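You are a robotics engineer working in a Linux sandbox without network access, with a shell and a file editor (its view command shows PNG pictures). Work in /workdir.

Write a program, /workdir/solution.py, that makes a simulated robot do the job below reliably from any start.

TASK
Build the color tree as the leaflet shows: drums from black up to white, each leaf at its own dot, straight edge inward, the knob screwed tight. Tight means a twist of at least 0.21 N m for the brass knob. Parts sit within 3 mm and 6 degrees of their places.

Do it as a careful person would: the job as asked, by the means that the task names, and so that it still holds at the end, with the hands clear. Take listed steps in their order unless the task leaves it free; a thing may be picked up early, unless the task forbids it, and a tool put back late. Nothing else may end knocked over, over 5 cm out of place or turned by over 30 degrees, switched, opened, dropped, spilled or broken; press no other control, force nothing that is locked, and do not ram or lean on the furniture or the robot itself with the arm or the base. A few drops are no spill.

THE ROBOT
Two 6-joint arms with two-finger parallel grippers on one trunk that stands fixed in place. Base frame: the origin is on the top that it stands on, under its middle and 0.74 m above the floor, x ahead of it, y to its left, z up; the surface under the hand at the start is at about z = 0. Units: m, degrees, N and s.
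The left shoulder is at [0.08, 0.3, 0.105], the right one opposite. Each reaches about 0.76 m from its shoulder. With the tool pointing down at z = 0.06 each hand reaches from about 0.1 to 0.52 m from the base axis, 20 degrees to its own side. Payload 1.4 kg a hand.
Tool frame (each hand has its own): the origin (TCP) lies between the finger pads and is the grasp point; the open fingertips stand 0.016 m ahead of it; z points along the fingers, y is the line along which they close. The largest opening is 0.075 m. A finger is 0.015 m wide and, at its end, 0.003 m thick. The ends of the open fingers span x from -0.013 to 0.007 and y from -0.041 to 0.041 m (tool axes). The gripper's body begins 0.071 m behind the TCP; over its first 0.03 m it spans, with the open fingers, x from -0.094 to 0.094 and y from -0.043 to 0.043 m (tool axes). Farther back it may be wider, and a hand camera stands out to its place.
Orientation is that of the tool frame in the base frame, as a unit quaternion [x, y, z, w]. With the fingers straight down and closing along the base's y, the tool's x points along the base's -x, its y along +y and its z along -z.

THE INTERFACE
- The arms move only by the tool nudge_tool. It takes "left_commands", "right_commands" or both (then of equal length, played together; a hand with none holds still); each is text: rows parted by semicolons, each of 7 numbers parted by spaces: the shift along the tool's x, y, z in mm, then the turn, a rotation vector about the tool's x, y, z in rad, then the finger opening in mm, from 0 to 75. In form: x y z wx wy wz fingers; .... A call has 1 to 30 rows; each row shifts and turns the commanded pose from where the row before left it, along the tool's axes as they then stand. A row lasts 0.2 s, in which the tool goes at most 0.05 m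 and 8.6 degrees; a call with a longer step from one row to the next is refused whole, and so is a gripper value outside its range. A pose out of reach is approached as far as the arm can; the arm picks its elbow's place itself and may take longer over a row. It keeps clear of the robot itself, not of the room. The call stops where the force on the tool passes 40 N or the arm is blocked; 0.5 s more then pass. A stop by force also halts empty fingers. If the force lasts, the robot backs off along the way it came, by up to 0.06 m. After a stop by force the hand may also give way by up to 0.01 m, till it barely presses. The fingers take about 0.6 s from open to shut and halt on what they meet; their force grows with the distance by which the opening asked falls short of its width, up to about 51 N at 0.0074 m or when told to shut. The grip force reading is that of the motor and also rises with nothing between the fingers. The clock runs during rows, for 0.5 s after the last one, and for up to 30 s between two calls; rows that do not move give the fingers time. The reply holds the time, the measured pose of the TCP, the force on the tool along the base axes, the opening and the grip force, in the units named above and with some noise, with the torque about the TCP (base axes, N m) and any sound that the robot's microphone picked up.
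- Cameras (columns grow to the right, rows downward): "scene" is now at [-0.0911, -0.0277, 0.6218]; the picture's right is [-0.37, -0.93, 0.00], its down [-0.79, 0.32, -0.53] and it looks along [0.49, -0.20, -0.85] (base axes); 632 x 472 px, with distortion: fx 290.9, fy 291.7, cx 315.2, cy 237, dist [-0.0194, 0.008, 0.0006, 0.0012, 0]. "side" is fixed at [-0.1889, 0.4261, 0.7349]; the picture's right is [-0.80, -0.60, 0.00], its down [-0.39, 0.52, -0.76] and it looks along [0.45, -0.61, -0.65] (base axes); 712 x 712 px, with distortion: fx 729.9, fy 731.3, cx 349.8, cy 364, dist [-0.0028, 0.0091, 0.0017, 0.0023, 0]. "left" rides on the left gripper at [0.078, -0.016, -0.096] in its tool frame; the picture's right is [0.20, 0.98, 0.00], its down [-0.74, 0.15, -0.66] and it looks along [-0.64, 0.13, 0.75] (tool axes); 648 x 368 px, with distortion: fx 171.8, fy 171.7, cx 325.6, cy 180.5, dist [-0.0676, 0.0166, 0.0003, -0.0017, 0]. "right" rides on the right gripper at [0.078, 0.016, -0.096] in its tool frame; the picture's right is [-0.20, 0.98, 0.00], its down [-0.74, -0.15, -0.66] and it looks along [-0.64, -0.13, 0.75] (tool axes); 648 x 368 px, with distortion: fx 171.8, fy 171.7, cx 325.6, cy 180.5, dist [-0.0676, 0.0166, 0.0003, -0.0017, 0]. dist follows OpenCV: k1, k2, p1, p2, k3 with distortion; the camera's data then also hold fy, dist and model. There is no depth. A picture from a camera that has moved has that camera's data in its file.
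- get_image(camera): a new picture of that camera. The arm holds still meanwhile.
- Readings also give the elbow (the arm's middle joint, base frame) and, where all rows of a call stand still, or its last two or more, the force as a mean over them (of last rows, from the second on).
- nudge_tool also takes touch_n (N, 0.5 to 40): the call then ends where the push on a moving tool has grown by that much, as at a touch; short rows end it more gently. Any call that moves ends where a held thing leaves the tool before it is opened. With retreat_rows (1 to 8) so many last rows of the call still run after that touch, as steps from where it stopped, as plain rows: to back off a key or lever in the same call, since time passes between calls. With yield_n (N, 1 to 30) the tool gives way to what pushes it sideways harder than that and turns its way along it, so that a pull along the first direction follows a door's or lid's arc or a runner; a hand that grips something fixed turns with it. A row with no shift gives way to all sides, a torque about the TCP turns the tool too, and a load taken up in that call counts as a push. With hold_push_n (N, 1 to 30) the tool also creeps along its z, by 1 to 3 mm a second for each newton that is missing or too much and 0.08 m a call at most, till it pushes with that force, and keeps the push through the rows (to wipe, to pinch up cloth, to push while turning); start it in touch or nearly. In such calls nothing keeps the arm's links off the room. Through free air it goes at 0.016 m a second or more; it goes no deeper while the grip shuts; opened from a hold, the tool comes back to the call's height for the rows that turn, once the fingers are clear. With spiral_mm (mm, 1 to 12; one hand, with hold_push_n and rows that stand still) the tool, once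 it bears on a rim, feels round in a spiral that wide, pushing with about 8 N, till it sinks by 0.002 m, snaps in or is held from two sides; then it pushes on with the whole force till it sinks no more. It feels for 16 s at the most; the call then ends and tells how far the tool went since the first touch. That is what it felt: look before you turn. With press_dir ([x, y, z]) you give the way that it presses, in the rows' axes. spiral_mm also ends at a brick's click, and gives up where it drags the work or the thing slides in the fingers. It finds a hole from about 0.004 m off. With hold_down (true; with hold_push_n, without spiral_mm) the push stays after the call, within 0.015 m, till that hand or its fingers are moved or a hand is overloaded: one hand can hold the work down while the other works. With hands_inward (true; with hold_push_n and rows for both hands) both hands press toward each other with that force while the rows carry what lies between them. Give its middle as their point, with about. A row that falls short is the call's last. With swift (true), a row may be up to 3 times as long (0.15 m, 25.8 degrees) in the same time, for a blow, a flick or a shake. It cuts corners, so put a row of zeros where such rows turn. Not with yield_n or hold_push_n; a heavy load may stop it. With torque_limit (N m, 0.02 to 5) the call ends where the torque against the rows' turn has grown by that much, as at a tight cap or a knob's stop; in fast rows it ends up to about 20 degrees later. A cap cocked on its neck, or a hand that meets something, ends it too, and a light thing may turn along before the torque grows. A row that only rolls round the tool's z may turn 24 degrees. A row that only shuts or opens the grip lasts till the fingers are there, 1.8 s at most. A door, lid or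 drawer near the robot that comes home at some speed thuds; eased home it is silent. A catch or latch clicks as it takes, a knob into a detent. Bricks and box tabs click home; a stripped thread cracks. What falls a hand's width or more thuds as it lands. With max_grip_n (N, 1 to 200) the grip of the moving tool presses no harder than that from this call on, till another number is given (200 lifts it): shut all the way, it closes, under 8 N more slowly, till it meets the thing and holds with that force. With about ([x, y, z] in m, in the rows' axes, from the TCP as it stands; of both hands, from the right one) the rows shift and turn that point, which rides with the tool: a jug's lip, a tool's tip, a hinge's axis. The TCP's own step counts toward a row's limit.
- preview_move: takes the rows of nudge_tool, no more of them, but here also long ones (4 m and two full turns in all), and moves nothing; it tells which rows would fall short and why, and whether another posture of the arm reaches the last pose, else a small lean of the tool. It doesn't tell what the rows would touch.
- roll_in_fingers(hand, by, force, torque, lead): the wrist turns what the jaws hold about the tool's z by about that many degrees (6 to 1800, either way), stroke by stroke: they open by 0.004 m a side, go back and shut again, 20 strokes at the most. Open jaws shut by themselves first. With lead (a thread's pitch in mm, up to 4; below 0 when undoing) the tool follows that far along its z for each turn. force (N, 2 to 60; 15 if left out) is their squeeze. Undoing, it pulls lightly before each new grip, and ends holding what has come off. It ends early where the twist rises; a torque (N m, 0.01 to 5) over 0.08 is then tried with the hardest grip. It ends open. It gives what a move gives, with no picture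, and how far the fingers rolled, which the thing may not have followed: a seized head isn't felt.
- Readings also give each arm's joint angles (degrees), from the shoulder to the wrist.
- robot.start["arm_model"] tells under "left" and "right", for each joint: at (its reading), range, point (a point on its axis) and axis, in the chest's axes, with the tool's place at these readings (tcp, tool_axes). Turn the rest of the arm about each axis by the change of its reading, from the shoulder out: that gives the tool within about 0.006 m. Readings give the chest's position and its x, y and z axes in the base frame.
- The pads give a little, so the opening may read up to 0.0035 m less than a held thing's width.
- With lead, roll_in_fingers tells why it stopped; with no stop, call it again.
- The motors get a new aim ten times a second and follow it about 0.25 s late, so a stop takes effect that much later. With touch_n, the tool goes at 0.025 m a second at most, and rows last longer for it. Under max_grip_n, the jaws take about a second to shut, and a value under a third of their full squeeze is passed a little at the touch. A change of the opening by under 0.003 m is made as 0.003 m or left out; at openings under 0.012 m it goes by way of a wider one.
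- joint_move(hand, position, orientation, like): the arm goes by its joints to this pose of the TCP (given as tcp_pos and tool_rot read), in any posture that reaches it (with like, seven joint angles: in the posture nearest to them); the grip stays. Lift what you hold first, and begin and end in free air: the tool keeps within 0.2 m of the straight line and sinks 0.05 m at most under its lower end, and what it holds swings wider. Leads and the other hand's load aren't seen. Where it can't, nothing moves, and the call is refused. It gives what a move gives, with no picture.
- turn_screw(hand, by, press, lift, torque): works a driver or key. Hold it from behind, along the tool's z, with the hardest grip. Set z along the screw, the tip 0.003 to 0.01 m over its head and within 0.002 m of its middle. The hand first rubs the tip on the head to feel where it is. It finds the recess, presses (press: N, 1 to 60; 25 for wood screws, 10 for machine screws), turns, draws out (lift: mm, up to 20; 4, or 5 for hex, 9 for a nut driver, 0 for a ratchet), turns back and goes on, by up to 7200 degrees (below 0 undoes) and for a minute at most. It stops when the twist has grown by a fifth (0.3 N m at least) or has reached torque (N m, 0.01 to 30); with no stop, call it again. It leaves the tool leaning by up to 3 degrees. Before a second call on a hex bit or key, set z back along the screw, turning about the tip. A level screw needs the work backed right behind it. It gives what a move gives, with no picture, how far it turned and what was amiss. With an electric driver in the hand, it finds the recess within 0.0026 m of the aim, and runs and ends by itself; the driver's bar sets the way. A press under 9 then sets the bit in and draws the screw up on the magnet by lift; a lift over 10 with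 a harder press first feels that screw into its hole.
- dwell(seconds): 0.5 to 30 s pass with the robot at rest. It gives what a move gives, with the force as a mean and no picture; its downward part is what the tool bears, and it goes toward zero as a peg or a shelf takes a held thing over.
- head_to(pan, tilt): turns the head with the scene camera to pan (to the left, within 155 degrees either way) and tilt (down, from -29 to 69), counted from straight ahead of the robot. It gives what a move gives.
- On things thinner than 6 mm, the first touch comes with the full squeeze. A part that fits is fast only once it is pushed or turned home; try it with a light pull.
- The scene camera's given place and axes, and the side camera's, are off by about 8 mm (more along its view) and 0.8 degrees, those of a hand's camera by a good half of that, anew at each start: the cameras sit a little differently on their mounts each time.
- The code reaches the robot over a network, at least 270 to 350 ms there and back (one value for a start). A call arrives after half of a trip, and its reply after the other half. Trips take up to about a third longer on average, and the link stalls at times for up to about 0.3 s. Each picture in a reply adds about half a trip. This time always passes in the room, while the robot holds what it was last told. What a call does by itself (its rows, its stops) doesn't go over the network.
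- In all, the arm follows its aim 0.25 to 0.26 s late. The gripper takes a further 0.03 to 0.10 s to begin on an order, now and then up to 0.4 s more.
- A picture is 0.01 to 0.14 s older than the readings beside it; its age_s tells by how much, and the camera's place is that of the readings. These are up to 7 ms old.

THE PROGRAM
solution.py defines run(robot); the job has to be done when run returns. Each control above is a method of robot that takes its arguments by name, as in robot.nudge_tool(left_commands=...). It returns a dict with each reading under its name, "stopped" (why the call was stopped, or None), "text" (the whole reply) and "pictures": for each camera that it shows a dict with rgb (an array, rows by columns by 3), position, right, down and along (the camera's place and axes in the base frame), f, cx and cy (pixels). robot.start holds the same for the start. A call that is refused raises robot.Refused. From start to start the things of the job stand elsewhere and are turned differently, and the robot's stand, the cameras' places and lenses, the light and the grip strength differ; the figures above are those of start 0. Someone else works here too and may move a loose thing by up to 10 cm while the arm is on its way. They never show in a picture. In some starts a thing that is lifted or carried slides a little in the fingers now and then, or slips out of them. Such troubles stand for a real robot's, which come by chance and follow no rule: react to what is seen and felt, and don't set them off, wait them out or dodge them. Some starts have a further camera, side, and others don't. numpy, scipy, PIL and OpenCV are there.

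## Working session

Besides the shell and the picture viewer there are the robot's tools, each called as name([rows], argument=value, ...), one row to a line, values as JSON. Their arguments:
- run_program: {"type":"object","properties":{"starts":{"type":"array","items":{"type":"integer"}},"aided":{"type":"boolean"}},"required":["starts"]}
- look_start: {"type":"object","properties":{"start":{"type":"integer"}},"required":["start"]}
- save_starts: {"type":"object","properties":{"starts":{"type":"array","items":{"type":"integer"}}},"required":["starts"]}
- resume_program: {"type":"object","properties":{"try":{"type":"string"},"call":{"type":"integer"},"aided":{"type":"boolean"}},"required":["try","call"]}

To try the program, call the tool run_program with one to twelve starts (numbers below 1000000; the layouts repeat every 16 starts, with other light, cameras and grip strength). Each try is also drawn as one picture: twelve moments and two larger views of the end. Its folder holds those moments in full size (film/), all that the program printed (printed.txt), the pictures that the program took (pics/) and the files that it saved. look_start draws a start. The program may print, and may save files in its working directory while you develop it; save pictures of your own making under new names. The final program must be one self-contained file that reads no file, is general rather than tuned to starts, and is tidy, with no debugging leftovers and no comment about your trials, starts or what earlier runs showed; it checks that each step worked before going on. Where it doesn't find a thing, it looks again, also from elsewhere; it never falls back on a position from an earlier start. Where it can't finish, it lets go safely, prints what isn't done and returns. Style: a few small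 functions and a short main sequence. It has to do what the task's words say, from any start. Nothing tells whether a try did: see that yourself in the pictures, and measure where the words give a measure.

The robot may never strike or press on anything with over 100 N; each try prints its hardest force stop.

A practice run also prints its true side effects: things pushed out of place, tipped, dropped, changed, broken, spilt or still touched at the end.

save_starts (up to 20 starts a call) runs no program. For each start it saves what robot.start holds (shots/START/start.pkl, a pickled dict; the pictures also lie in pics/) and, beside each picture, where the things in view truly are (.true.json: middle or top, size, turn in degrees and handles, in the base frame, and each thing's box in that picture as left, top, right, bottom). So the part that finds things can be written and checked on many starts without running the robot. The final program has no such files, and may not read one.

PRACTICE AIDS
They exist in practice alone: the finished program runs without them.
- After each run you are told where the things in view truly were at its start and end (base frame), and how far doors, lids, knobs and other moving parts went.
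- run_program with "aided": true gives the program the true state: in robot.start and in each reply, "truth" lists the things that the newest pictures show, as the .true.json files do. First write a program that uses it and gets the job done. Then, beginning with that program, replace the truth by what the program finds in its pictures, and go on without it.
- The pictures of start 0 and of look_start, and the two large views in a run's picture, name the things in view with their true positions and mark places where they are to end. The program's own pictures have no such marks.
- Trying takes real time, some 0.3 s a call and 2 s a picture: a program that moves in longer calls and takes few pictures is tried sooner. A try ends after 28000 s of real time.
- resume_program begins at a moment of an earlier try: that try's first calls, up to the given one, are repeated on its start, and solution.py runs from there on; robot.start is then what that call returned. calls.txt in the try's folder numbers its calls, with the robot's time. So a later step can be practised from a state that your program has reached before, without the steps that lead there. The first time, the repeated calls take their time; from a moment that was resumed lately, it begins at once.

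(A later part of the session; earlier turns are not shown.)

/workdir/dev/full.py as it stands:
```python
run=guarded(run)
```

run_program(starts=[67,70,65,69,77,78,79,76,72,66], aided=true)

```text
start 67: the program ran to its end; ended at 0 s after 0 calls; force stops 0; side effects: none; picture: runs/022_start67/film.png
truly, at the start (base frame, m): color tree foot middle [0.281, -0.037, 0.087], turned -70.0 degrees; black drum middle [0.018, -0.141, 0.016], turned 93.0 degrees; dark grey drum middle [0.017, 0.156, 0.014], turned 24.0 degrees; light grey drum middle [0.096, -0.165, 0.016], turned -121.0 degrees; white drum middle [0.101, 0.003, 0.015], turned 148.0 degrees; green hue leaf middle [0.336, 0.287, 0.075], turned 6.0 degrees; red hue leaf middle [0.34, 0.241, 0.076], turned 6.0 degrees; purple hue leaf middle [0.345, 0.201, 0.076], turned 6.0 degrees; yellow hue leaf middle [0.35, 0.156, 0.075], turned 6.0 degrees; blue hue leaf middle [0.346, -0.257, 0.076], turned 30.0 degrees; pink hue leaf middle [0.369, -0.297, 0.075], turned 30.0 degrees; orange hue leaf middle [0.391, -0.337, 0.075], turned 30.0 degrees; teal hue leaf middle [0.405, -0.382, 0.075], turned 30.0 degrees; top disc middle [0.215, 0.293, 0.007], turned -141.0 degrees; brass knob middle [0.152, -0.342, 0.009], turned -82.0 degrees; leaf holder middle [0.322, 0.222, 0.012], turned -84.0 degrees
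truly, at the end (base frame, m): color tree foot middle [0.281, -0.037, 0.087], turned -70.0 degrees; black drum middle [0.018, -0.141, 0.016], turned 93.0 degrees; dark grey drum middle [0.017, 0.156, 0.014], turned 24.0 degrees; light grey drum middle [0.096, -0.165, 0.016], turned -121.0 degrees; white drum middle [0.101, 0.003, 0.015], turned 148.0 degrees; green hue leaf middle [0.336, 0.287, 0.075], turned 6.0 degrees; red hue leaf middle [0.34, 0.241, 0.076], turned 6.0 degrees; purple hue leaf middle [0.345, 0.201, 0.076], turned 6.0 degrees; yellow hue leaf middle [0.35, 0.156, 0.075], turned 6.0 degrees; blue hue leaf middle [0.346, -0.257, 0.076], turned 30.0 degrees; pink hue leaf middle [0.369, -0.297, 0.075], turned 30.0 degrees; orange hue leaf middle [0.391, -0.337, 0.075], turned 30.0 degrees; teal hue leaf middle [0.405, -0.382, 0.075], turned 30.0 degrees; top disc middle [0.215, 0.293, 0.007], turned -141.0 degrees; brass knob middle [0.152, -0.342, 0.009], turned -82.0 degrees; leaf holder middle [0.322, 0.222, 0.012], turned -84.0 degrees
[0s c0] ^^^^^^^^^^^^^^^^^^^^^^^^^^^
  File "solution.py", line 1821, in persist
    search(world, needs, views_nearest_first(world))
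    ~~~~~~^^^^^^^^^^^^^^^^^^^^^^^^^^^^^^^^^^^^^^^^^^
  File "solution.py", line 1218, in search
    world.fence_in()
    ~~~~~~~~~~~~~~^^
  File "solution.py", line 719, in fence_in
    left, right = max(*across, .3) + .13, min(*across, -.3) - .13
                  ~~~^^^^^^^^^^^^^
TypeError: 'float' object is not iterable

start 70: the program ran to its end; ended at 0 s after 0 calls; force stops 0; side effects: none; picture: runs/022_start70/film.png
truly, at the start (base frame, m): color tree foot middle [0.414, -0.006, 0.087], turned 179.0 degrees; black drum middle [0.168, -0.127, 0.016], turned 113.0 degrees; dark grey drum middle [0.254, 0.148, 0.014], turned -54.0 degrees; light grey drum middle [0.194, -0.25, 0.016], turned -49.0 degrees; white drum middle [0.173, 0.108, 0.015], turned -77.0 degrees; green hue leaf middle [0.453, 0.345, 0.075], turned -15.0 degrees; red hue leaf middle [0.441, 0.301, 0.076], turned -15.0 degrees; purple hue leaf middle [0.429, 0.256, 0.076], turned -15.0 degrees; yellow hue leaf middle [0.418, 0.212, 0.075], turned -15.0 degrees; blue hue leaf middle [0.311, -0.211, 0.076], turned 8.0 degrees; pink hue leaf middle [0.318, -0.256, 0.075], turned 8.0 degrees; orange hue leaf middle [0.324, -0.298, 0.075], turned 8.0 degrees; teal hue leaf middle [0.32, -0.348, 0.075], turned 8.0 degrees; top disc middle [0.294, 0.379, 0.007], turned 65.0 degrees; brass knob middle [0.141, -0.324, 0.009], turned 60.0 degrees; leaf holder middle [0.3, -0.282, 0.012], turned -82.0 degrees
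truly, at the end (base frame, m): color tree foot middle [0.414, -0.006, 0.087], turned 179.0 degrees; black drum middle [0.168, -0.127, 0.016], turned 113.0 degrees; dark grey drum middle [0.254, 0.148, 0.014], turned -54.0 degrees; light grey drum middle [0.194, -0.25, 0.016], turned -49.0 degrees; white drum middle [0.173, 0.108, 0.015], turned -77.0 degrees; green hue leaf middle [0.453, 0.345, 0.075], turned -15.0 degrees; red hue leaf middle [0.441, 0.301, 0.076], turned -15.0 degrees; purple hue leaf middle [0.429, 0.256, 0.076], turned -15.0 degrees; yellow hue leaf middle [0.418, 0.212, 0.075], turned -15.0 degrees; blue hue leaf middle [0.311, -0.211, 0.076], turned 8.0 degrees; pink hue leaf middle [0.318, -0.256, 0.075], turned 8.0 degrees; orange hue leaf middle [0.324, -0.298, 0.075], turned 8.0 degrees; teal hue leaf middle [0.32, -0.348, 0.075], turned 8.0 degrees; top disc middle [0.294, 0.379, 0.007], turned 65.0 degrees; brass knob middle [0.141, -0.324, 0.009], turned 60.0 degrees; leaf holder middle [0.3, -0.282, 0.012], turned -82.0 degrees
[0s c0] ^^^^^^^^^^^^^^^^^^^^^^^^^^^
  File "solution.py", line 1821, in persist
    search(world, needs, views_nearest_first(world))
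    ~~~~~~^^^^^^^^^^^^^^^^^^^^^^^^^^^^^^^^^^^^^^^^^^
  File "solution.py", line 1218, in search
    world.fence_in()
    ~~~~~~~~~~~~~~^^
  File "solution.py", line 719, in fence_in
    left, right = max(*across, .3) + .13, min(*across, -.3) - .13
                  ~~~^^^^^^^^^^^^^
TypeError: 'float' object is not iterable

start 65: the program ran to its end; ended at 0 s after 0 calls; force stops 0; side effects: none; picture: runs/022_start65/film.png
truly, at the start (base frame, m): color tree foot middle [0.361, 0.021, 0.087], turned 168.0 degrees; black drum middle [0.231, -0.156, 0.016], turned 64.0 degrees; dark grey drum middle [0.227, 0.193, 0.014], turned -80.0 degrees; light grey drum middle [0.145, -0.219, 0.016], turned 146.0 degrees; white drum middle [0.188, 0.12, 0.015], turned -34.0 degrees; green hue leaf middle [0.386, 0.323, 0.075], turned 2.0 degrees; red hue leaf middle [0.387, 0.277, 0.076], turned 2.0 degrees; purple hue leaf middle [0.389, 0.231, 0.076], turned 2.0 degrees; yellow hue leaf middle [0.391, 0.185, 0.075], turned 2.0 degrees; blue hue leaf middle [0.472, -0.14, 0.076], turned -1.0 degrees; pink hue leaf middle [0.472, -0.186, 0.075], turned -1.0 degrees; orange hue leaf middle [0.471, -0.232, 0.075], turned -1.0 degrees; teal hue leaf middle [0.46, -0.283, 0.075], turned -1.0 degrees; top disc middle [0.256, 0.312, 0.007], turned 62.0 degrees; brass knob middle [0.313, -0.173, 0.009], turned -155.0 degrees; leaf holder middle [0.367, 0.253, 0.012], turned -88.0 degrees
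truly, at the end (base frame, m): color tree foot middle [0.361, 0.021, 0.087], turned 168.0 degrees; black drum middle [0.231, -0.156, 0.016], turned 64.0 degrees; dark grey drum middle [0.227, 0.193, 0.014], turned -80.0 degrees; light grey drum middle [0.145, -0.219, 0.016], turned 146.0 degrees; white drum middle [0.188, 0.12, 0.015], turned -34.0 degrees; green hue leaf middle [0.386, 0.323, 0.075], turned 2.0 degrees; red hue leaf middle [0.387, 0.277, 0.076], turned 2.0 degrees; purple hue leaf middle [0.389, 0.231, 0.076], turned 2.0 degrees; yellow hue leaf middle [0.391, 0.185, 0.075], turned 2.0 degrees; blue hue leaf middle [0.472, -0.14, 0.076], turned -1.0 degrees; pink hue leaf middle [0.472, -0.186, 0.075], turned -1.0 degrees; orange hue leaf middle [0.471, -0.232, 0.075], turned -1.0 degrees; teal hue leaf middle [0.46, -0.283, 0.075], turned -1.0 degrees; top disc middle [0.256, 0.312, 0.007], turned 62.0 degrees; brass knob middle [0.313, -0.173, 0.009], turned -155.0 degrees; leaf holder middle [0.367, 0.253, 0.012], turned -88.0 degrees
[0s c0] ^^^^^^^^^^^^^^^^^^^^^^^^^^^
  File "solution.py", line 1821, in persist
    search(world, needs, views_nearest_first(world))
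    ~~~~~~^^^^^^^^^^^^^^^^^^^^^^^^^^^^^^^^^^^^^^^^^^
  File "solution.py", line 1218, in search
    world.fence_in()
    ~~~~~~~~~~~~~~^^
  File "solution.py", line 719, in fence_in
    left, right = max(*across, .3) + .13, min(*across, -.3) - .13
                  ~~~^^^^^^^^^^^^^
TypeError: 'float' object is not iterable

start 69: the program ran to its end; ended at 0 s after 0 calls; force stops 0; side effects: none; picture: runs/022_start69/film.png
truly, at the start (base frame, m): color tree foot middle [0.412, -0.213, 0.087], turned 6.0 degrees; black drum middle [0.252, -0.422, 0.016], turned 137.0 degrees; dark grey drum middle [0.101, -0.044, 0.014], turned 120.0 degrees; light grey drum middle [0.185, -0.45, 0.016], turned 172.0 degrees; white drum middle [0.227, -0.179, 0.015], turned 14.0 degrees; green hue leaf middle [0.448, 0.109, 0.075], turned -11.0 degrees; red hue leaf middle [0.438, 0.064, 0.076], turned -11.0 degrees; purple hue leaf middle [0.43, 0.018, 0.076], turned -11.0 degrees; yellow hue leaf middle [0.421, -0.027, 0.075], turned -11.0 degrees; blue hue leaf middle [0.399, -0.387, 0.076], turned -7.0 degrees; pink hue leaf middle [0.394, -0.433, 0.075], turned -7.0 degrees; orange hue leaf middle [0.389, -0.479, 0.075], turned -7.0 degrees; teal hue leaf middle [0.373, -0.523, 0.075], turned -7.0 degrees; top disc middle [0.122, -0.181, 0.007], turned -138.0 degrees; brass knob middle [0.116, -0.474, 0.009], turned -137.0 degrees; leaf holder middle [0.413, 0.045, 0.012], turned -101.0 degrees
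truly, at the end (base frame, m): color tree foot middle [0.412, -0.213, 0.087], turned 6.0 degrees; black drum middle [0.252, -0.422, 0.016], turned 137.0 degrees; dark grey drum middle [0.101, -0.044, 0.014], turned 120.0 degrees; light grey drum middle [0.185, -0.45, 0.016], turned 172.0 degrees; white drum middle [0.227, -0.179, 0.015], turned 14.0 degrees; green hue leaf middle [0.448, 0.109, 0.075], turned -11.0 degrees; red hue leaf middle [0.438, 0.064, 0.076], turned -11.0 degrees; purple hue leaf middle [0.43, 0.018, 0.076], turned -11.0 degrees; yellow hue leaf middle [0.421, -0.027, 0.075], turned -11.0 degrees; blue hue leaf middle [0.399, -0.387, 0.076], turned -7.0 degrees; pink hue leaf middle [0.394, -0.433, 0.075], turned -7.0 degrees; orange hue leaf middle [0.389, -0.479, 0.075], turned -7.0 degrees; teal hue leaf middle [0.373, -0.523, 0.075], turned -7.0 degrees; top disc middle [0.122, -0.181, 0.007], turned -138.0 degrees; brass knob middle [0.116, -0.474, 0.009], turned -137.0 degrees; leaf holder middle [0.413, 0.045, 0.012], turned -101.0 degrees
[0s c0] ^^^^^^^^^^^^^^^^^^^^^^^^^^^
  File "solution.py", line 1821, in persist
    search(world, needs, views_nearest_first(world))
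    ~~~~~~^^^^^^^^^^^^^^^^^^^^^^^^^^^^^^^^^^^^^^^^^^
  File "solution.py", line 1218, in search
    world.fence_in()
    ~~~~~~~~~~~~~~^^
  File "solution.py", line 719, in fence_in
    left, right = max(*across, .3) + .13, min(*across, -.3) - .13
                  ~~~^^^^^^^^^^^^^
TypeError: 'float' object is not iterable

start 77: the program ran to its end; ended at 0 s after 0 calls; force stops 0; side effects: none; picture: runs/022_start77/film.png
truly, at the start (base frame, m): color tree foot middle [0.182, -0.054, 0.087], turned 88.0 degrees; black drum middle [0.14, -0.201, 0.016], turned 10.0 degrees; dark grey drum middle [0.09, 0.118, 0.014], turned -12.0 degrees; light grey drum middle [0.313, -0.323, 0.016], turned -56.0 degrees; white drum middle [0.294, 0.139, 0.015], turned -149.0 degrees; green hue leaf middle [0.453, 0.122, 0.075], turned 4.0 degrees; red hue leaf middle [0.457, 0.076, 0.076], turned 4.0 degrees; purple hue leaf middle [0.46, 0.031, 0.076], turned 4.0 degrees; yellow hue leaf middle [0.464, -0.015, 0.075], turned 4.0 degrees; blue hue leaf middle [0.445, -0.191, 0.076], turned 18.0 degrees; pink hue leaf middle [0.46, -0.234, 0.075], turned 18.0 degrees; orange hue leaf middle [0.475, -0.278, 0.075], turned 18.0 degrees; teal hue leaf middle [0.479, -0.325, 0.075], turned 18.0 degrees; top disc middle [0.26, 0.271, 0.007], turned 12.0 degrees; brass knob middle [0.181, -0.43, 0.009], turned -30.0 degrees; leaf holder middle [0.447, -0.263, 0.012], turned -72.0 degrees
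truly, at the end (base frame, m): color tree foot middle [0.182, -0.054, 0.087], turned 88.0 degrees; black drum middle [0.14, -0.201, 0.016], turned 10.0 degrees; dark grey drum middle [0.09, 0.118, 0.014], turned -12.0 degrees; light grey drum middle [0.313, -0.323, 0.016], turned -56.0 degrees; white drum middle [0.294, 0.139, 0.015], turned -149.0 degrees; green hue leaf middle [0.453, 0.122, 0.075], turned 4.0 degrees; red hue leaf middle [0.457, 0.076, 0.076], turned 4.0 degrees; purple hue leaf middle [0.46, 0.031, 0.076], turned 4.0 degrees; yellow hue leaf middle [0.464, -0.015, 0.075], turned 4.0 degrees; blue hue leaf middle [0.445, -0.191, 0.076], turned 18.0 degrees; pink hue leaf middle [0.46, -0.234, 0.075], turned 18.0 degrees; orange hue leaf middle [0.475, -0.278, 0.075], turned 18.0 degrees; teal hue leaf middle [0.479, -0.325, 0.075], turned 18.0 degrees; top disc middle [0.26, 0.271, 0.007], turned 12.0 degrees; brass knob middle [0.181, -0.43, 0.009], turned -30.0 degrees; leaf holder middle [0.447, -0.263, 0.012], turned -72.0 degrees
[0s c0] ^^^^^^^^^^^^^^^^^^^^^^^^^^^
  File "solution.py", line 1821, in persist
    search(world, needs, views_nearest_first(world))
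    ~~~~~~^^^^^^^^^^^^^^^^^^^^^^^^^^^^^^^^^^^^^^^^^^
  File "solution.py", line 1218, in search
    world.fence_in()
    ~~~~~~~~~~~~~~^^
  File "solution.py", line 719, in fence_in
    left, right = max(*across, .3) + .13, min(*across, -.3) - .13
                  ~~~^^^^^^^^^^^^^
TypeError: 'float' object is not iterable

start 78: the program ran to its end; ended at 0 s after 0 calls; force stops 0; side effects: none; picture: runs/022_start78/film.png
truly, at the start (base frame, m): color tree foot middle [0.304, 0.154, 0.087], turned 89.0 degrees; black drum middle [0.246, -0.038, 0.016], turned -165.0 degrees; dark grey drum middle [0.167, 0.356, 0.014], turned 23.0 degrees; light grey drum middle [0.192, -0.183, 0.016], turned 11.0 degrees; white drum middle [0.24, 0.376, 0.015], turned -30.0 degrees; green hue leaf middle [0.403, 0.454, 0.075], turned 6.0 degrees; red hue leaf middle [0.408, 0.408, 0.076], turned 6.0 degrees; purple hue leaf middle [0.413, 0.362, 0.076], turned 6.0 degrees; yellow hue leaf middle [0.418, 0.317, 0.075], turned 6.0 degrees; blue hue leaf middle [0.385, -0.048, 0.076], turned -13.0 degrees; pink hue leaf middle [0.375, -0.093, 0.075], turned -13.0 degrees; orange hue leaf middle [0.365, -0.138, 0.075], turned -13.0 degrees; teal hue leaf middle [0.344, -0.18, 0.075], turned -13.0 degrees; top disc middle [-0.004, 0.461, 0.007], turned 28.0 degrees; brass knob middle [0.213, -0.25, 0.009], turned -15.0 degrees; leaf holder middle [0.39, 0.383, 0.012], turned -84.0 degrees
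truly, at the end (base frame, m): color tree foot middle [0.304, 0.154, 0.087], turned 89.0 degrees; black drum middle [0.246, -0.038, 0.016], turned -165.0 degrees; dark grey drum middle [0.167, 0.356, 0.014], turned 23.0 degrees; light grey drum middle [0.192, -0.183, 0.016], turned 11.0 degrees; white drum middle [0.24, 0.376, 0.015], turned -30.0 degrees; green hue leaf middle [0.403, 0.454, 0.075], turned 6.0 degrees; red hue leaf middle [0.408, 0.408, 0.076], turned 6.0 degrees; purple hue leaf middle [0.413, 0.362, 0.076], turned 6.0 degrees; yellow hue leaf middle [0.418, 0.317, 0.075], turned 6.0 degrees; blue hue leaf middle [0.385, -0.048, 0.076], turned -13.0 degrees; pink hue leaf middle [0.375, -0.093, 0.075], turned -13.0 degrees; orange hue leaf middle [0.365, -0.138, 0.075], turned -13.0 degrees; teal hue leaf middle [0.344, -0.18, 0.075], turned -13.0 degrees; top disc middle [-0.004, 0.461, 0.007], turned 28.0 degrees; brass knob middle [0.213, -0.25, 0.009], turned -15.0 degrees; leaf holder middle [0.39, 0.383, 0.012], turned -84.0 degrees
[0s c0] ^^^^^^^^^^^^^^^^^^^^^^^^^^^
  File "solution.py", line 1821, in persist
    search(world, needs, views_nearest_first(world))
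    ~~~~~~^^^^^^^^^^^^^^^^^^^^^^^^^^^^^^^^^^^^^^^^^^
  File "solution.py", line 1218, in search
    world.fence_in()
    ~~~~~~~~~~~~~~^^
  File "solution.py", line 719, in fence_in
    left, right = max(*across, .3) + .13, min(*across, -.3) - .13
                  ~~~^^^^^^^^^^^^^
TypeError: 'float' object is not iterable

start 79: the program ran to its end; ended at 0 s after 0 calls; force stops 0; side effects: none; picture: runs/022_start79/film.png
truly, at the start (base frame, m): color tree foot middle [0.249, -0.181, 0.087], turned -3.0 degrees; black drum middle [-0.049, -0.25, 0.016], turned -38.0 degrees; dark grey drum middle [0.113, 0.046, 0.014], turned -34.0 degrees; light grey drum middle [0.057, -0.464, 0.016], turned 16.0 degrees; white drum middle [0.039, -0.141, 0.015], turned 88.0 degrees; green hue leaf middle [0.336, 0.112, 0.075], turned -3.0 degrees; red hue leaf middle [0.333, 0.067, 0.076], turned -3.0 degrees; purple hue leaf middle [0.331, 0.021, 0.076], turned -3.0 degrees; yellow hue leaf middle [0.33, -0.025, 0.075], turned -3.0 degrees; blue hue leaf middle [0.296, -0.36, 0.076], turned -15.0 degrees; pink hue leaf middle [0.283, -0.405, 0.075], turned -15.0 degrees; orange hue leaf middle [0.271, -0.449, 0.075], turned -15.0 degrees; teal hue leaf middle [0.249, -0.491, 0.075], turned -15.0 degrees; top disc middle [0.073, 0.154, 0.007], turned -32.0 degrees; brass knob middle [-0.014, -0.423, 0.009], turned -84.0 degrees; leaf holder middle [0.257, -0.421, 0.012], turned -105.0 degrees
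truly, at the end (base frame, m): color tree foot middle [0.249, -0.181, 0.087], turned -3.0 degrees; black drum middle [-0.049, -0.25, 0.016], turned -38.0 degrees; dark grey drum middle [0.113, 0.046, 0.014], turned -34.0 degrees; light grey drum middle [0.057, -0.464, 0.016], turned 16.0 degrees; white drum middle [0.039, -0.141, 0.015], turned 88.0 degrees; green hue leaf middle [0.336, 0.112, 0.075], turned -3.0 degrees; red hue leaf middle [0.333, 0.067, 0.076], turned -3.0 degrees; purple hue leaf middle [0.331, 0.021, 0.076], turned -3.0 degrees; yellow hue leaf middle [0.33, -0.025, 0.075], turned -3.0 degrees; blue hue leaf middle [0.296, -0.36, 0.076], turned -15.0 degrees; pink hue leaf middle [0.283, -0.405, 0.075], turned -15.0 degrees; orange hue leaf middle [0.271, -0.449, 0.075], turned -15.0 degrees; teal hue leaf middle [0.249, -0.491, 0.075], turned -15.0 degrees; top disc middle [0.073, 0.154, 0.007], turned -32.0 degrees; brass knob middle [-0.014, -0.423, 0.009], turned -84.0 degrees; leaf holder middle [0.257, -0.421, 0.012], turned -105.0 degrees
[0s c0] ^^^^^^^^^^^^^^^^^^^^^^^^^^^
  File "solution.py", line 1821, in persist
    search(world, needs, views_nearest_first(world))
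    ~~~~~~^^^^^^^^^^^^^^^^^^^^^^^^^^^^^^^^^^^^^^^^^^
  File "solution.py", line 1218, in search
    world.fence_in()
    ~~~~~~~~~~~~~~^^
  File "solution.py", line 719, in fence_in
    left, right = max(*across, .3) + .13, min(*across, -.3) - .13
                  ~~~^^^^^^^^^^^^^
TypeError: 'float' object is not iterable

start 76: the program ran to its end; ended at 0 s after 0 calls; force stops 0; side effects: none; picture: runs/022_start76/film.png
truly, at the start (base frame, m): color tree foot middle [0.255, -0.187, 0.087], turned 114.0 degrees; black drum middle [0.22, -0.381, 0.016], turned 137.0 degrees; dark grey drum middle [0.165, -0.007, 0.014], turned -36.0 degrees; light grey drum middle [0.122, -0.436, 0.016], turned 3.0 degrees; white drum middle [0.256, -0.008, 0.015], turned -97.0 degrees; green hue leaf middle [0.386, 0.161, 0.075], turned 6.0 degrees; red hue leaf middle [0.39, 0.115, 0.076], turned 6.0 degrees; purple hue leaf middle [0.395, 0.069, 0.076], turned 6.0 degrees; yellow hue leaf middle [0.4, 0.023, 0.075], turned 6.0 degrees; blue hue leaf middle [0.405, -0.393, 0.076], turned -2.0 degrees; pink hue leaf middle [0.404, -0.439, 0.075], turned -2.0 degrees; orange hue leaf middle [0.402, -0.485, 0.075], turned -2.0 degrees; teal hue leaf middle [0.39, -0.53, 0.075], turned -2.0 degrees; top disc middle [0.126, 0.159, 0.007], turned 91.0 degrees; brass knob middle [0.249, -0.59, 0.009], turned 11.0 degrees; leaf holder middle [0.372, 0.09, 0.012], turned -84.0 degrees
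truly, at the end (base frame, m): color tree foot middle [0.255, -0.187, 0.087], turned 114.0 degrees; black drum middle [0.22, -0.381, 0.016], turned 137.0 degrees; dark grey drum middle [0.165, -0.007, 0.014], turned -36.0 degrees; light grey drum middle [0.122, -0.436, 0.016], turned 3.0 degrees; white drum middle [0.256, -0.008, 0.015], turned -97.0 degrees; green hue leaf middle [0.386, 0.161, 0.075], turned 6.0 degrees; red hue leaf middle [0.39, 0.115, 0.076], turned 6.0 degrees; purple hue leaf middle [0.395, 0.069, 0.076], turned 6.0 degrees; yellow hue leaf middle [0.4, 0.023, 0.075], turned 6.0 degrees; blue hue leaf middle [0.405, -0.393, 0.076], turned -2.0 degrees; pink hue leaf middle [0.404, -0.439, 0.075], turned -2.0 degrees; orange hue leaf middle [0.402, -0.485, 0.075], turned -2.0 degrees; teal hue leaf middle [0.39, -0.53, 0.075], turned -2.0 degrees; top disc middle [0.126, 0.159, 0.007], turned 91.0 degrees; brass knob middle [0.249, -0.59, 0.009], turned 11.0 degrees; leaf holder middle [0.372, 0.09, 0.012], turned -84.0 degrees
[0s c0] ^^^^^^^^^^^^^^^^^^^^^^^^^^^
  File "solution.py", line 1821, in persist
    search(world, needs, views_nearest_first(world))
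    ~~~~~~^^^^^^^^^^^^^^^^^^^^^^^^^^^^^^^^^^^^^^^^^^
  File "solution.py", line 1218, in search
    world.fence_in()
    ~~~~~~~~~~~~~~^^
  File "solution.py", line 719, in fence_in
    left, right = max(*across, .3) + .13, min(*across, -.3) - .13
                  ~~~^^^^^^^^^^^^^
TypeError: 'float' object is not iterable

start 72: the program ran to its end; ended at 0 s after 0 calls; force stops 0; side effects: none; picture: runs/022_start72/film.png
truly, at the start (base frame, m): color tree foot middle [0.253, -0.093, 0.087], turned 5.0 degrees; black drum middle [0.226, -0.294, 0.016], turned -97.0 degrees; dark grey drum middle [0.134, 0.123, 0.014], turned -153.0 degrees; light grey drum middle [0.197, -0.416, 0.016], turned 57.0 degrees; white drum middle [0.175, 0.056, 0.015], turned -156.0 degrees; green hue leaf middle [0.496, 0.23, 0.075], turned -19.0 degrees; red hue leaf middle [0.481, 0.186, 0.076], turned -19.0 degrees; purple hue leaf middle [0.466, 0.143, 0.076], turned -19.0 degrees; yellow hue leaf middle [0.452, 0.099, 0.075], turned -19.0 degrees; blue hue leaf middle [0.447, -0.296, 0.076], turned -18.0 degrees; pink hue leaf middle [0.433, -0.34, 0.075], turned -18.0 degrees; orange hue leaf middle [0.419, -0.384, 0.075], turned -18.0 degrees; teal hue leaf middle [0.395, -0.424, 0.075], turned -18.0 degrees; top disc middle [0.188, 0.318, 0.007], turned -63.0 degrees; brass knob middle [0.229, -0.48, 0.009], turned 23.0 degrees; leaf holder middle [0.454, 0.171, 0.012], turned -109.0 degrees
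truly, at the end (base frame, m): color tree foot middle [0.253, -0.093, 0.087], turned 5.0 degrees; black drum middle [0.226, -0.294, 0.016], turned -97.0 degrees; dark grey drum middle [0.134, 0.123, 0.014], turned -153.0 degrees; light grey drum middle [0.197, -0.416, 0.016], turned 57.0 degrees; white drum middle [0.175, 0.056, 0.015], turned -156.0 degrees; green hue leaf middle [0.496, 0.23, 0.075], turned -19.0 degrees; red hue leaf middle [0.481, 0.186, 0.076], turned -19.0 degrees; purple hue leaf middle [0.466, 0.143, 0.076], turned -19.0 degrees; yellow hue leaf middle [0.452, 0.099, 0.075], turned -19.0 degrees; blue hue leaf middle [0.447, -0.296, 0.076], turned -18.0 degrees; pink hue leaf middle [0.433, -0.34, 0.075], turned -18.0 degrees; orange hue leaf middle [0.419, -0.384, 0.075], turned -18.0 degrees; teal hue leaf middle [0.395, -0.424, 0.075], turned -18.0 degrees; top disc middle [0.188, 0.318, 0.007], turned -63.0 degrees; brass knob middle [0.229, -0.48, 0.009], turned 23.0 degrees; leaf holder middle [0.454, 0.171, 0.012], turned -109.0 degrees
[0s c0] ^^^^^^^^^^^^^^^^^^^^^^^^^^^
  File "solution.py", line 1821, in persist
    search(world, needs, views_nearest_first(world))
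    ~~~~~~^^^^^^^^^^^^^^^^^^^^^^^^^^^^^^^^^^^^^^^^^^
  File "solution.py", line 1218, in search
    world.fence_in()
    ~~~~~~~~~~~~~~^^
  File "solution.py", line 719, in fence_in
    left, right = max(*across, .3) + .13, min(*across, -.3) - .13
                  ~~~^^^^^^^^^^^^^
TypeError: 'float' object is not iterable

start 66: the program ran to its end; ended at 0 s after 0 calls; force stops 0; side effects: none; picture: runs/022_start66/film.png
truly, at the start (base frame, m): color tree foot middle [0.401, -0.156, 0.087], turned 179.0 degrees; black drum middle [0.2, -0.158, 0.016], turned -107.0 degrees; dark grey drum middle [0.168, 0.097, 0.014], turned 144.0 degrees; light grey drum middle [0.24, -0.275, 0.016], turned -3.0 degrees; white drum middle [0.2, -0.039, 0.015], turned -178.0 degrees; green hue leaf middle [0.401, 0.142, 0.075], turned 8.0 degrees; red hue leaf middle [0.408, 0.096, 0.076], turned 8.0 degrees; purple hue leaf middle [0.414, 0.051, 0.076], turned 8.0 degrees; yellow hue leaf middle [0.421, 0.005, 0.075], turned 8.0 degrees; blue hue leaf middle [0.378, -0.362, 0.076], turned -2.0 degrees; pink hue leaf middle [0.376, -0.408, 0.075], turned -2.0 degrees; orange hue leaf middle [0.374, -0.454, 0.075], turned -2.0 degrees; teal hue leaf middle [0.361, -0.499, 0.075], turned -2.0 degrees; top disc middle [0.177, 0.209, 0.007], turned 155.0 degrees; brass knob middle [0.219, -0.423, 0.009], turned -82.0 degrees; leaf holder middle [0.39, 0.071, 0.012], turned -82.0 degrees
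truly, at the end (base frame, m): color tree foot middle [0.401, -0.156, 0.087], turned 179.0 degrees; black drum middle [0.2, -0.158, 0.016], turned -107.0 degrees; dark grey drum middle [0.168, 0.097, 0.014], turned 144.0 degrees; light grey drum middle [0.24, -0.275, 0.016], turned -3.0 degrees; white drum middle [0.2, -0.039, 0.015], turned -178.0 degrees; green hue leaf middle [0.401, 0.142, 0.075], turned 8.0 degrees; red hue leaf middle [0.408, 0.096, 0.076], turned 8.0 degrees; purple hue leaf middle [0.414, 0.051, 0.076], turned 8.0 degrees; yellow hue leaf middle [0.421, 0.005, 0.075], turned 8.0 degrees; blue hue leaf middle [0.378, -0.362, 0.076], turned -2.0 degrees; pink hue leaf middle [0.376, -0.408, 0.075], turned -2.0 degrees; orange hue leaf middle [0.374, -0.454, 0.075], turned -2.0 degrees; teal hue leaf middle [0.361, -0.499, 0.075], turned -2.0 degrees; top disc middle [0.177, 0.209, 0.007], turned 155.0 degrees; brass knob middle [0.219, -0.423, 0.009], turned -82.0 degrees; leaf holder middle [0.39, 0.071, 0.012], turned -82.0 degrees
[0s c0] ^^^^^^^^^^^^^^^^^^^^^^^^^^^
  File "solution.py", line 1821, in persist
    search(world, needs, views_nearest_first(world))
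    ~~~~~~^^^^^^^^^^^^^^^^^^^^^^^^^^^^^^^^^^^^^^^^^^
  File "solution.py", line 1218, in search
    world.fence_in()
    ~~~~~~~~~~~~~~^^
  File "solution.py", line 719, in fence_in
    left, right = max(*across, .3) + .13, min(*across, -.3) - .13
                  ~~~^^^^^^^^^^^^^
TypeError: 'float' object is not iterable
```

```bash
cd /workdir && wc -l src/*.py && cat src/f_world.py | head -330
```

```text
  130 src/a_geom.py
   91 src/b_arm.py
  183 src/c_view.py
  181 src/d_kit.py
   57 src/e_belief.py
  139 src/f_world.py
  237 src/g_motion.py
  137 src/h1_find.py
  103 src/h2_look.py
  273 src/i_rounds.py
  266 src/j_leaves.py
   97 src/z_main.py
 1894 total
class Trouble(Exception):
    """A step that did not work."""


class Defeat(Exception):
    """A step that is not worth trying again."""


class World:
    """The robot, the things found so far, and what each of them is fixed to."""

    def __init__(self, robot):
        self.robot, self.belief, self.parent, self.shade = robot, Belief(), {}, {}
        self.fences, self.chance = [], np.random.default_rng(0)
        self.home, self.weight, self.camera = None, 10, "scene"
        self.wariness, self.retakes, self.tight = 0, dict.fromkeys(HUES, 0), False
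        self.arms = {side: Arm(self, side) for side in SIDE}
        self.add("head", View(robot.start["pictures"]["scene"]).given, spread(0, 0))
        self.add("scene eye", np.eye(4), spread([5, 5, 9], .6), "head")

    def add(self, name, local, cov, parent=None):
        self.belief.put(name, local, cov)
        self.parent[name] = parent

    def known(self, name):
        return name in (None, *SIDE) or name in self.parent and self.known(self.parent[name])

    def forget(self, name):
        """Gives up a thing's place; the arms keep off the spot where it stood till it is found again."""
        if not self.parent[name]:
            self.fences += [solid for part in [name, *self.on(name)] for solid in KIT[part].solids(self.where(part))]
        del self.parent[name]

    def lose(self, name):
        """A round part that leaves the fingers on the rod slides down it; anything else has to be looked for."""
        if name in STACK and self.known("foot") and length(place(self.between("foot", name)())[:2]) < .006:
            self.add(name, pose(Z * landing(name)), spread([.5, .5, 3 if name == "knob" else 1], .5), "foot")
        else:
            self.forget(name)

    @contextlib.contextmanager
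    def daring(self):
        """For a while, plans may come nearer to the robot than is sure to be allowed."""
        self.wariness -= .025
        yield
        self.wariness += .025

    def swap(self, a, b):
        for table in (self.belief.values, self.belief.rows, self.parent):
            table[a], table[b] = table[b], table[a]

    def where(self, name, get=None):
        get = get or self.belief.values.get
        if name in self.arms:
            return self.arms[name].tool(get)
        return self.where(self.parent[name], get) @ get(name) if self.parent[name] else get(name)

    def between(self, frame, name):
        """The function that gives a thing's pose in another's frame."""
        return lambda get=None: (inv(self.where(frame, get)) if frame else np.eye(4)) @ self.where(name, get)

    def fasten(self, name, parent, doubt):
        self.belief.redefine(name, self.between(parent, name))
        self.belief.loosen(name, doubt)
        self.parent[name] = parent

    def solids(self, without=()):
        standing = [name for name in KIT if self.known(name) and name not in without]
        return HEAD_POLE + [solid for name in standing for solid in KIT[name].solids(self.where(name))]

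    def on(self, parent):
        return [name for name in KIT if self.parent.get(name) == parent]

    def fence_in(self):
        """Keeps the arms high wherever they go beyond the stretch of the table that holds the kit."""
        across = [place(self.where(name))[1] for name in KIT if self.known(name)]
        left, right = max(*across, .3) + .13, min(*across, -.3) - .13
        self.fences = [block((-1, left, 0), (1, 2, .22)), block((-1, -2, 0), (1, right, .22))]

    def look(self, camera):
        reply = self.robot.get_image(camera=camera)
        view = View(reply["pictures"][camera])
        view.camera = camera
        if camera == "scene":
            self.belief.values["head"] = view.given
        else:
            self.arms[camera].arrive(view.given @ inv(self.arms[camera].mount))
            self.arms[camera].mask(view)
        view.pose = self.where(camera + " eye")
        table = pose(self.open_spots(view, .03))
        view.white = np.median(view.tones(table, [np.zeros(3)]) if len(table) else view.tone, (0, 1))
        self.camera = camera
        debug_look(self, view, reply)  #DBG
        return view

    def hidden(self, view, points, without=()):
        bodies = [arm.body() for side, arm in self.arms.items() if side != view.camera]
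        centres, radii = (np.concatenate(part) for part in zip(*bodies))
        return shadowed(place(view.pose), points, self.solids(without), centres, radii)

    def open_spots(self, view, step, height=0.0):
        """The free spots of the table within reach over which the view shows a point at that height."""
        spots = place(flat(*grid(np.arange(-.12, .6, step), np.arange(-.8, .8, step))))
        spots = spots[np.min([length(spots - arm_base(side)) for side in SIDE], 0) < .62]
        spots = spots[view.colours(spots + height * Z)[1]]
        spots = spots[distance(spots, self.solids()) > .012]
        return spots[~self.hidden(view, spots + height * Z)]

    def outline(self, view, name, where):
        outline = KIT[name].outline(apply(inv(where), place(view.pose)))
        return outline[~self.hidden(view, apply(where, outline[:, :3] + .0005 * Z), [name])]

    def measure(self, view, name, outline, noise, least):
        """Fits an outline where the thing is expected and, if it matches well enough, learns from it."""
        seen = self.between(view.camera + " eye", name)
        view.pose = self.where(view.camera + " eye")
        fit = view.fit(outline, self.where(name), 2 * (self.belief.doubt(seen) + noise))
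        fit.good = fit.match > least and fit.count >= 15
        debug_fit(self, view, name, fit, seen())  #DBG
        if fit.good:
            self.belief.observe(seen, fit, noise)
            view.pose = self.where(view.camera + " eye")
        return fit

    def sight(self, view, name, least=.15):
        noise = spread(.3, .1) if name == "foot" else spread(.6, .4)
        return self.measure(view, name, self.outline(view, name, self.where(name)), noise, least)

    def expect(self, view, name, least=.15):
        """Sights a thing that has to be there, with the parts on it, and forgets its place if it is not."""
        rounds = [part for part in STACK if self.parent.get(part) == name]
        leaves = [part for part in HUES if self.parent.get(part) == name]
        fits = [self.sight(view, part, least) for part in [name] + rounds[-1:] + leaves]
        note("expect", name, sum(fit.match * fit.count for fit in fits) / max(1, sum(fit.count for fit in fits)))  #DBG
        if sum((fit.match - least) * fit.count for fit in fits) <= 0:
            self.forget(name)
            raise Trouble("the %s is not where it was" % title(name))
```

```bash
cd /workdir; cat mk.sh; cat dev/ed.py
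```

```text
#!/bin/bash
# ./mk.sh dev/xxx.py : debug build with an experiment main (dev/full.py = whole job)
cat src/[a-z]*_*.py dev/layouts.py dev/dbg.py "$@" > solution.py; python3 -m py_compile solution.py
def sub(f,a,b,n=1):
    f='/workdir/'+(f if '/' in f else 'src/'+f+'.py');s=open(f).read(); assert s.count(a)>=1,(f,a); open(f,'w').write(s.replace(a,b) if n==0 else s.replace(a,b,n))
def between(f,a,b,new):
    f='/workdir/'+(f if '/' in f else 'src/'+f+'.py');s=open(f).read();i=s.index(a);j=s.index(b,i+1) if b else len(s);open(f,'w').write(s[:i]+new+s[j:])
```

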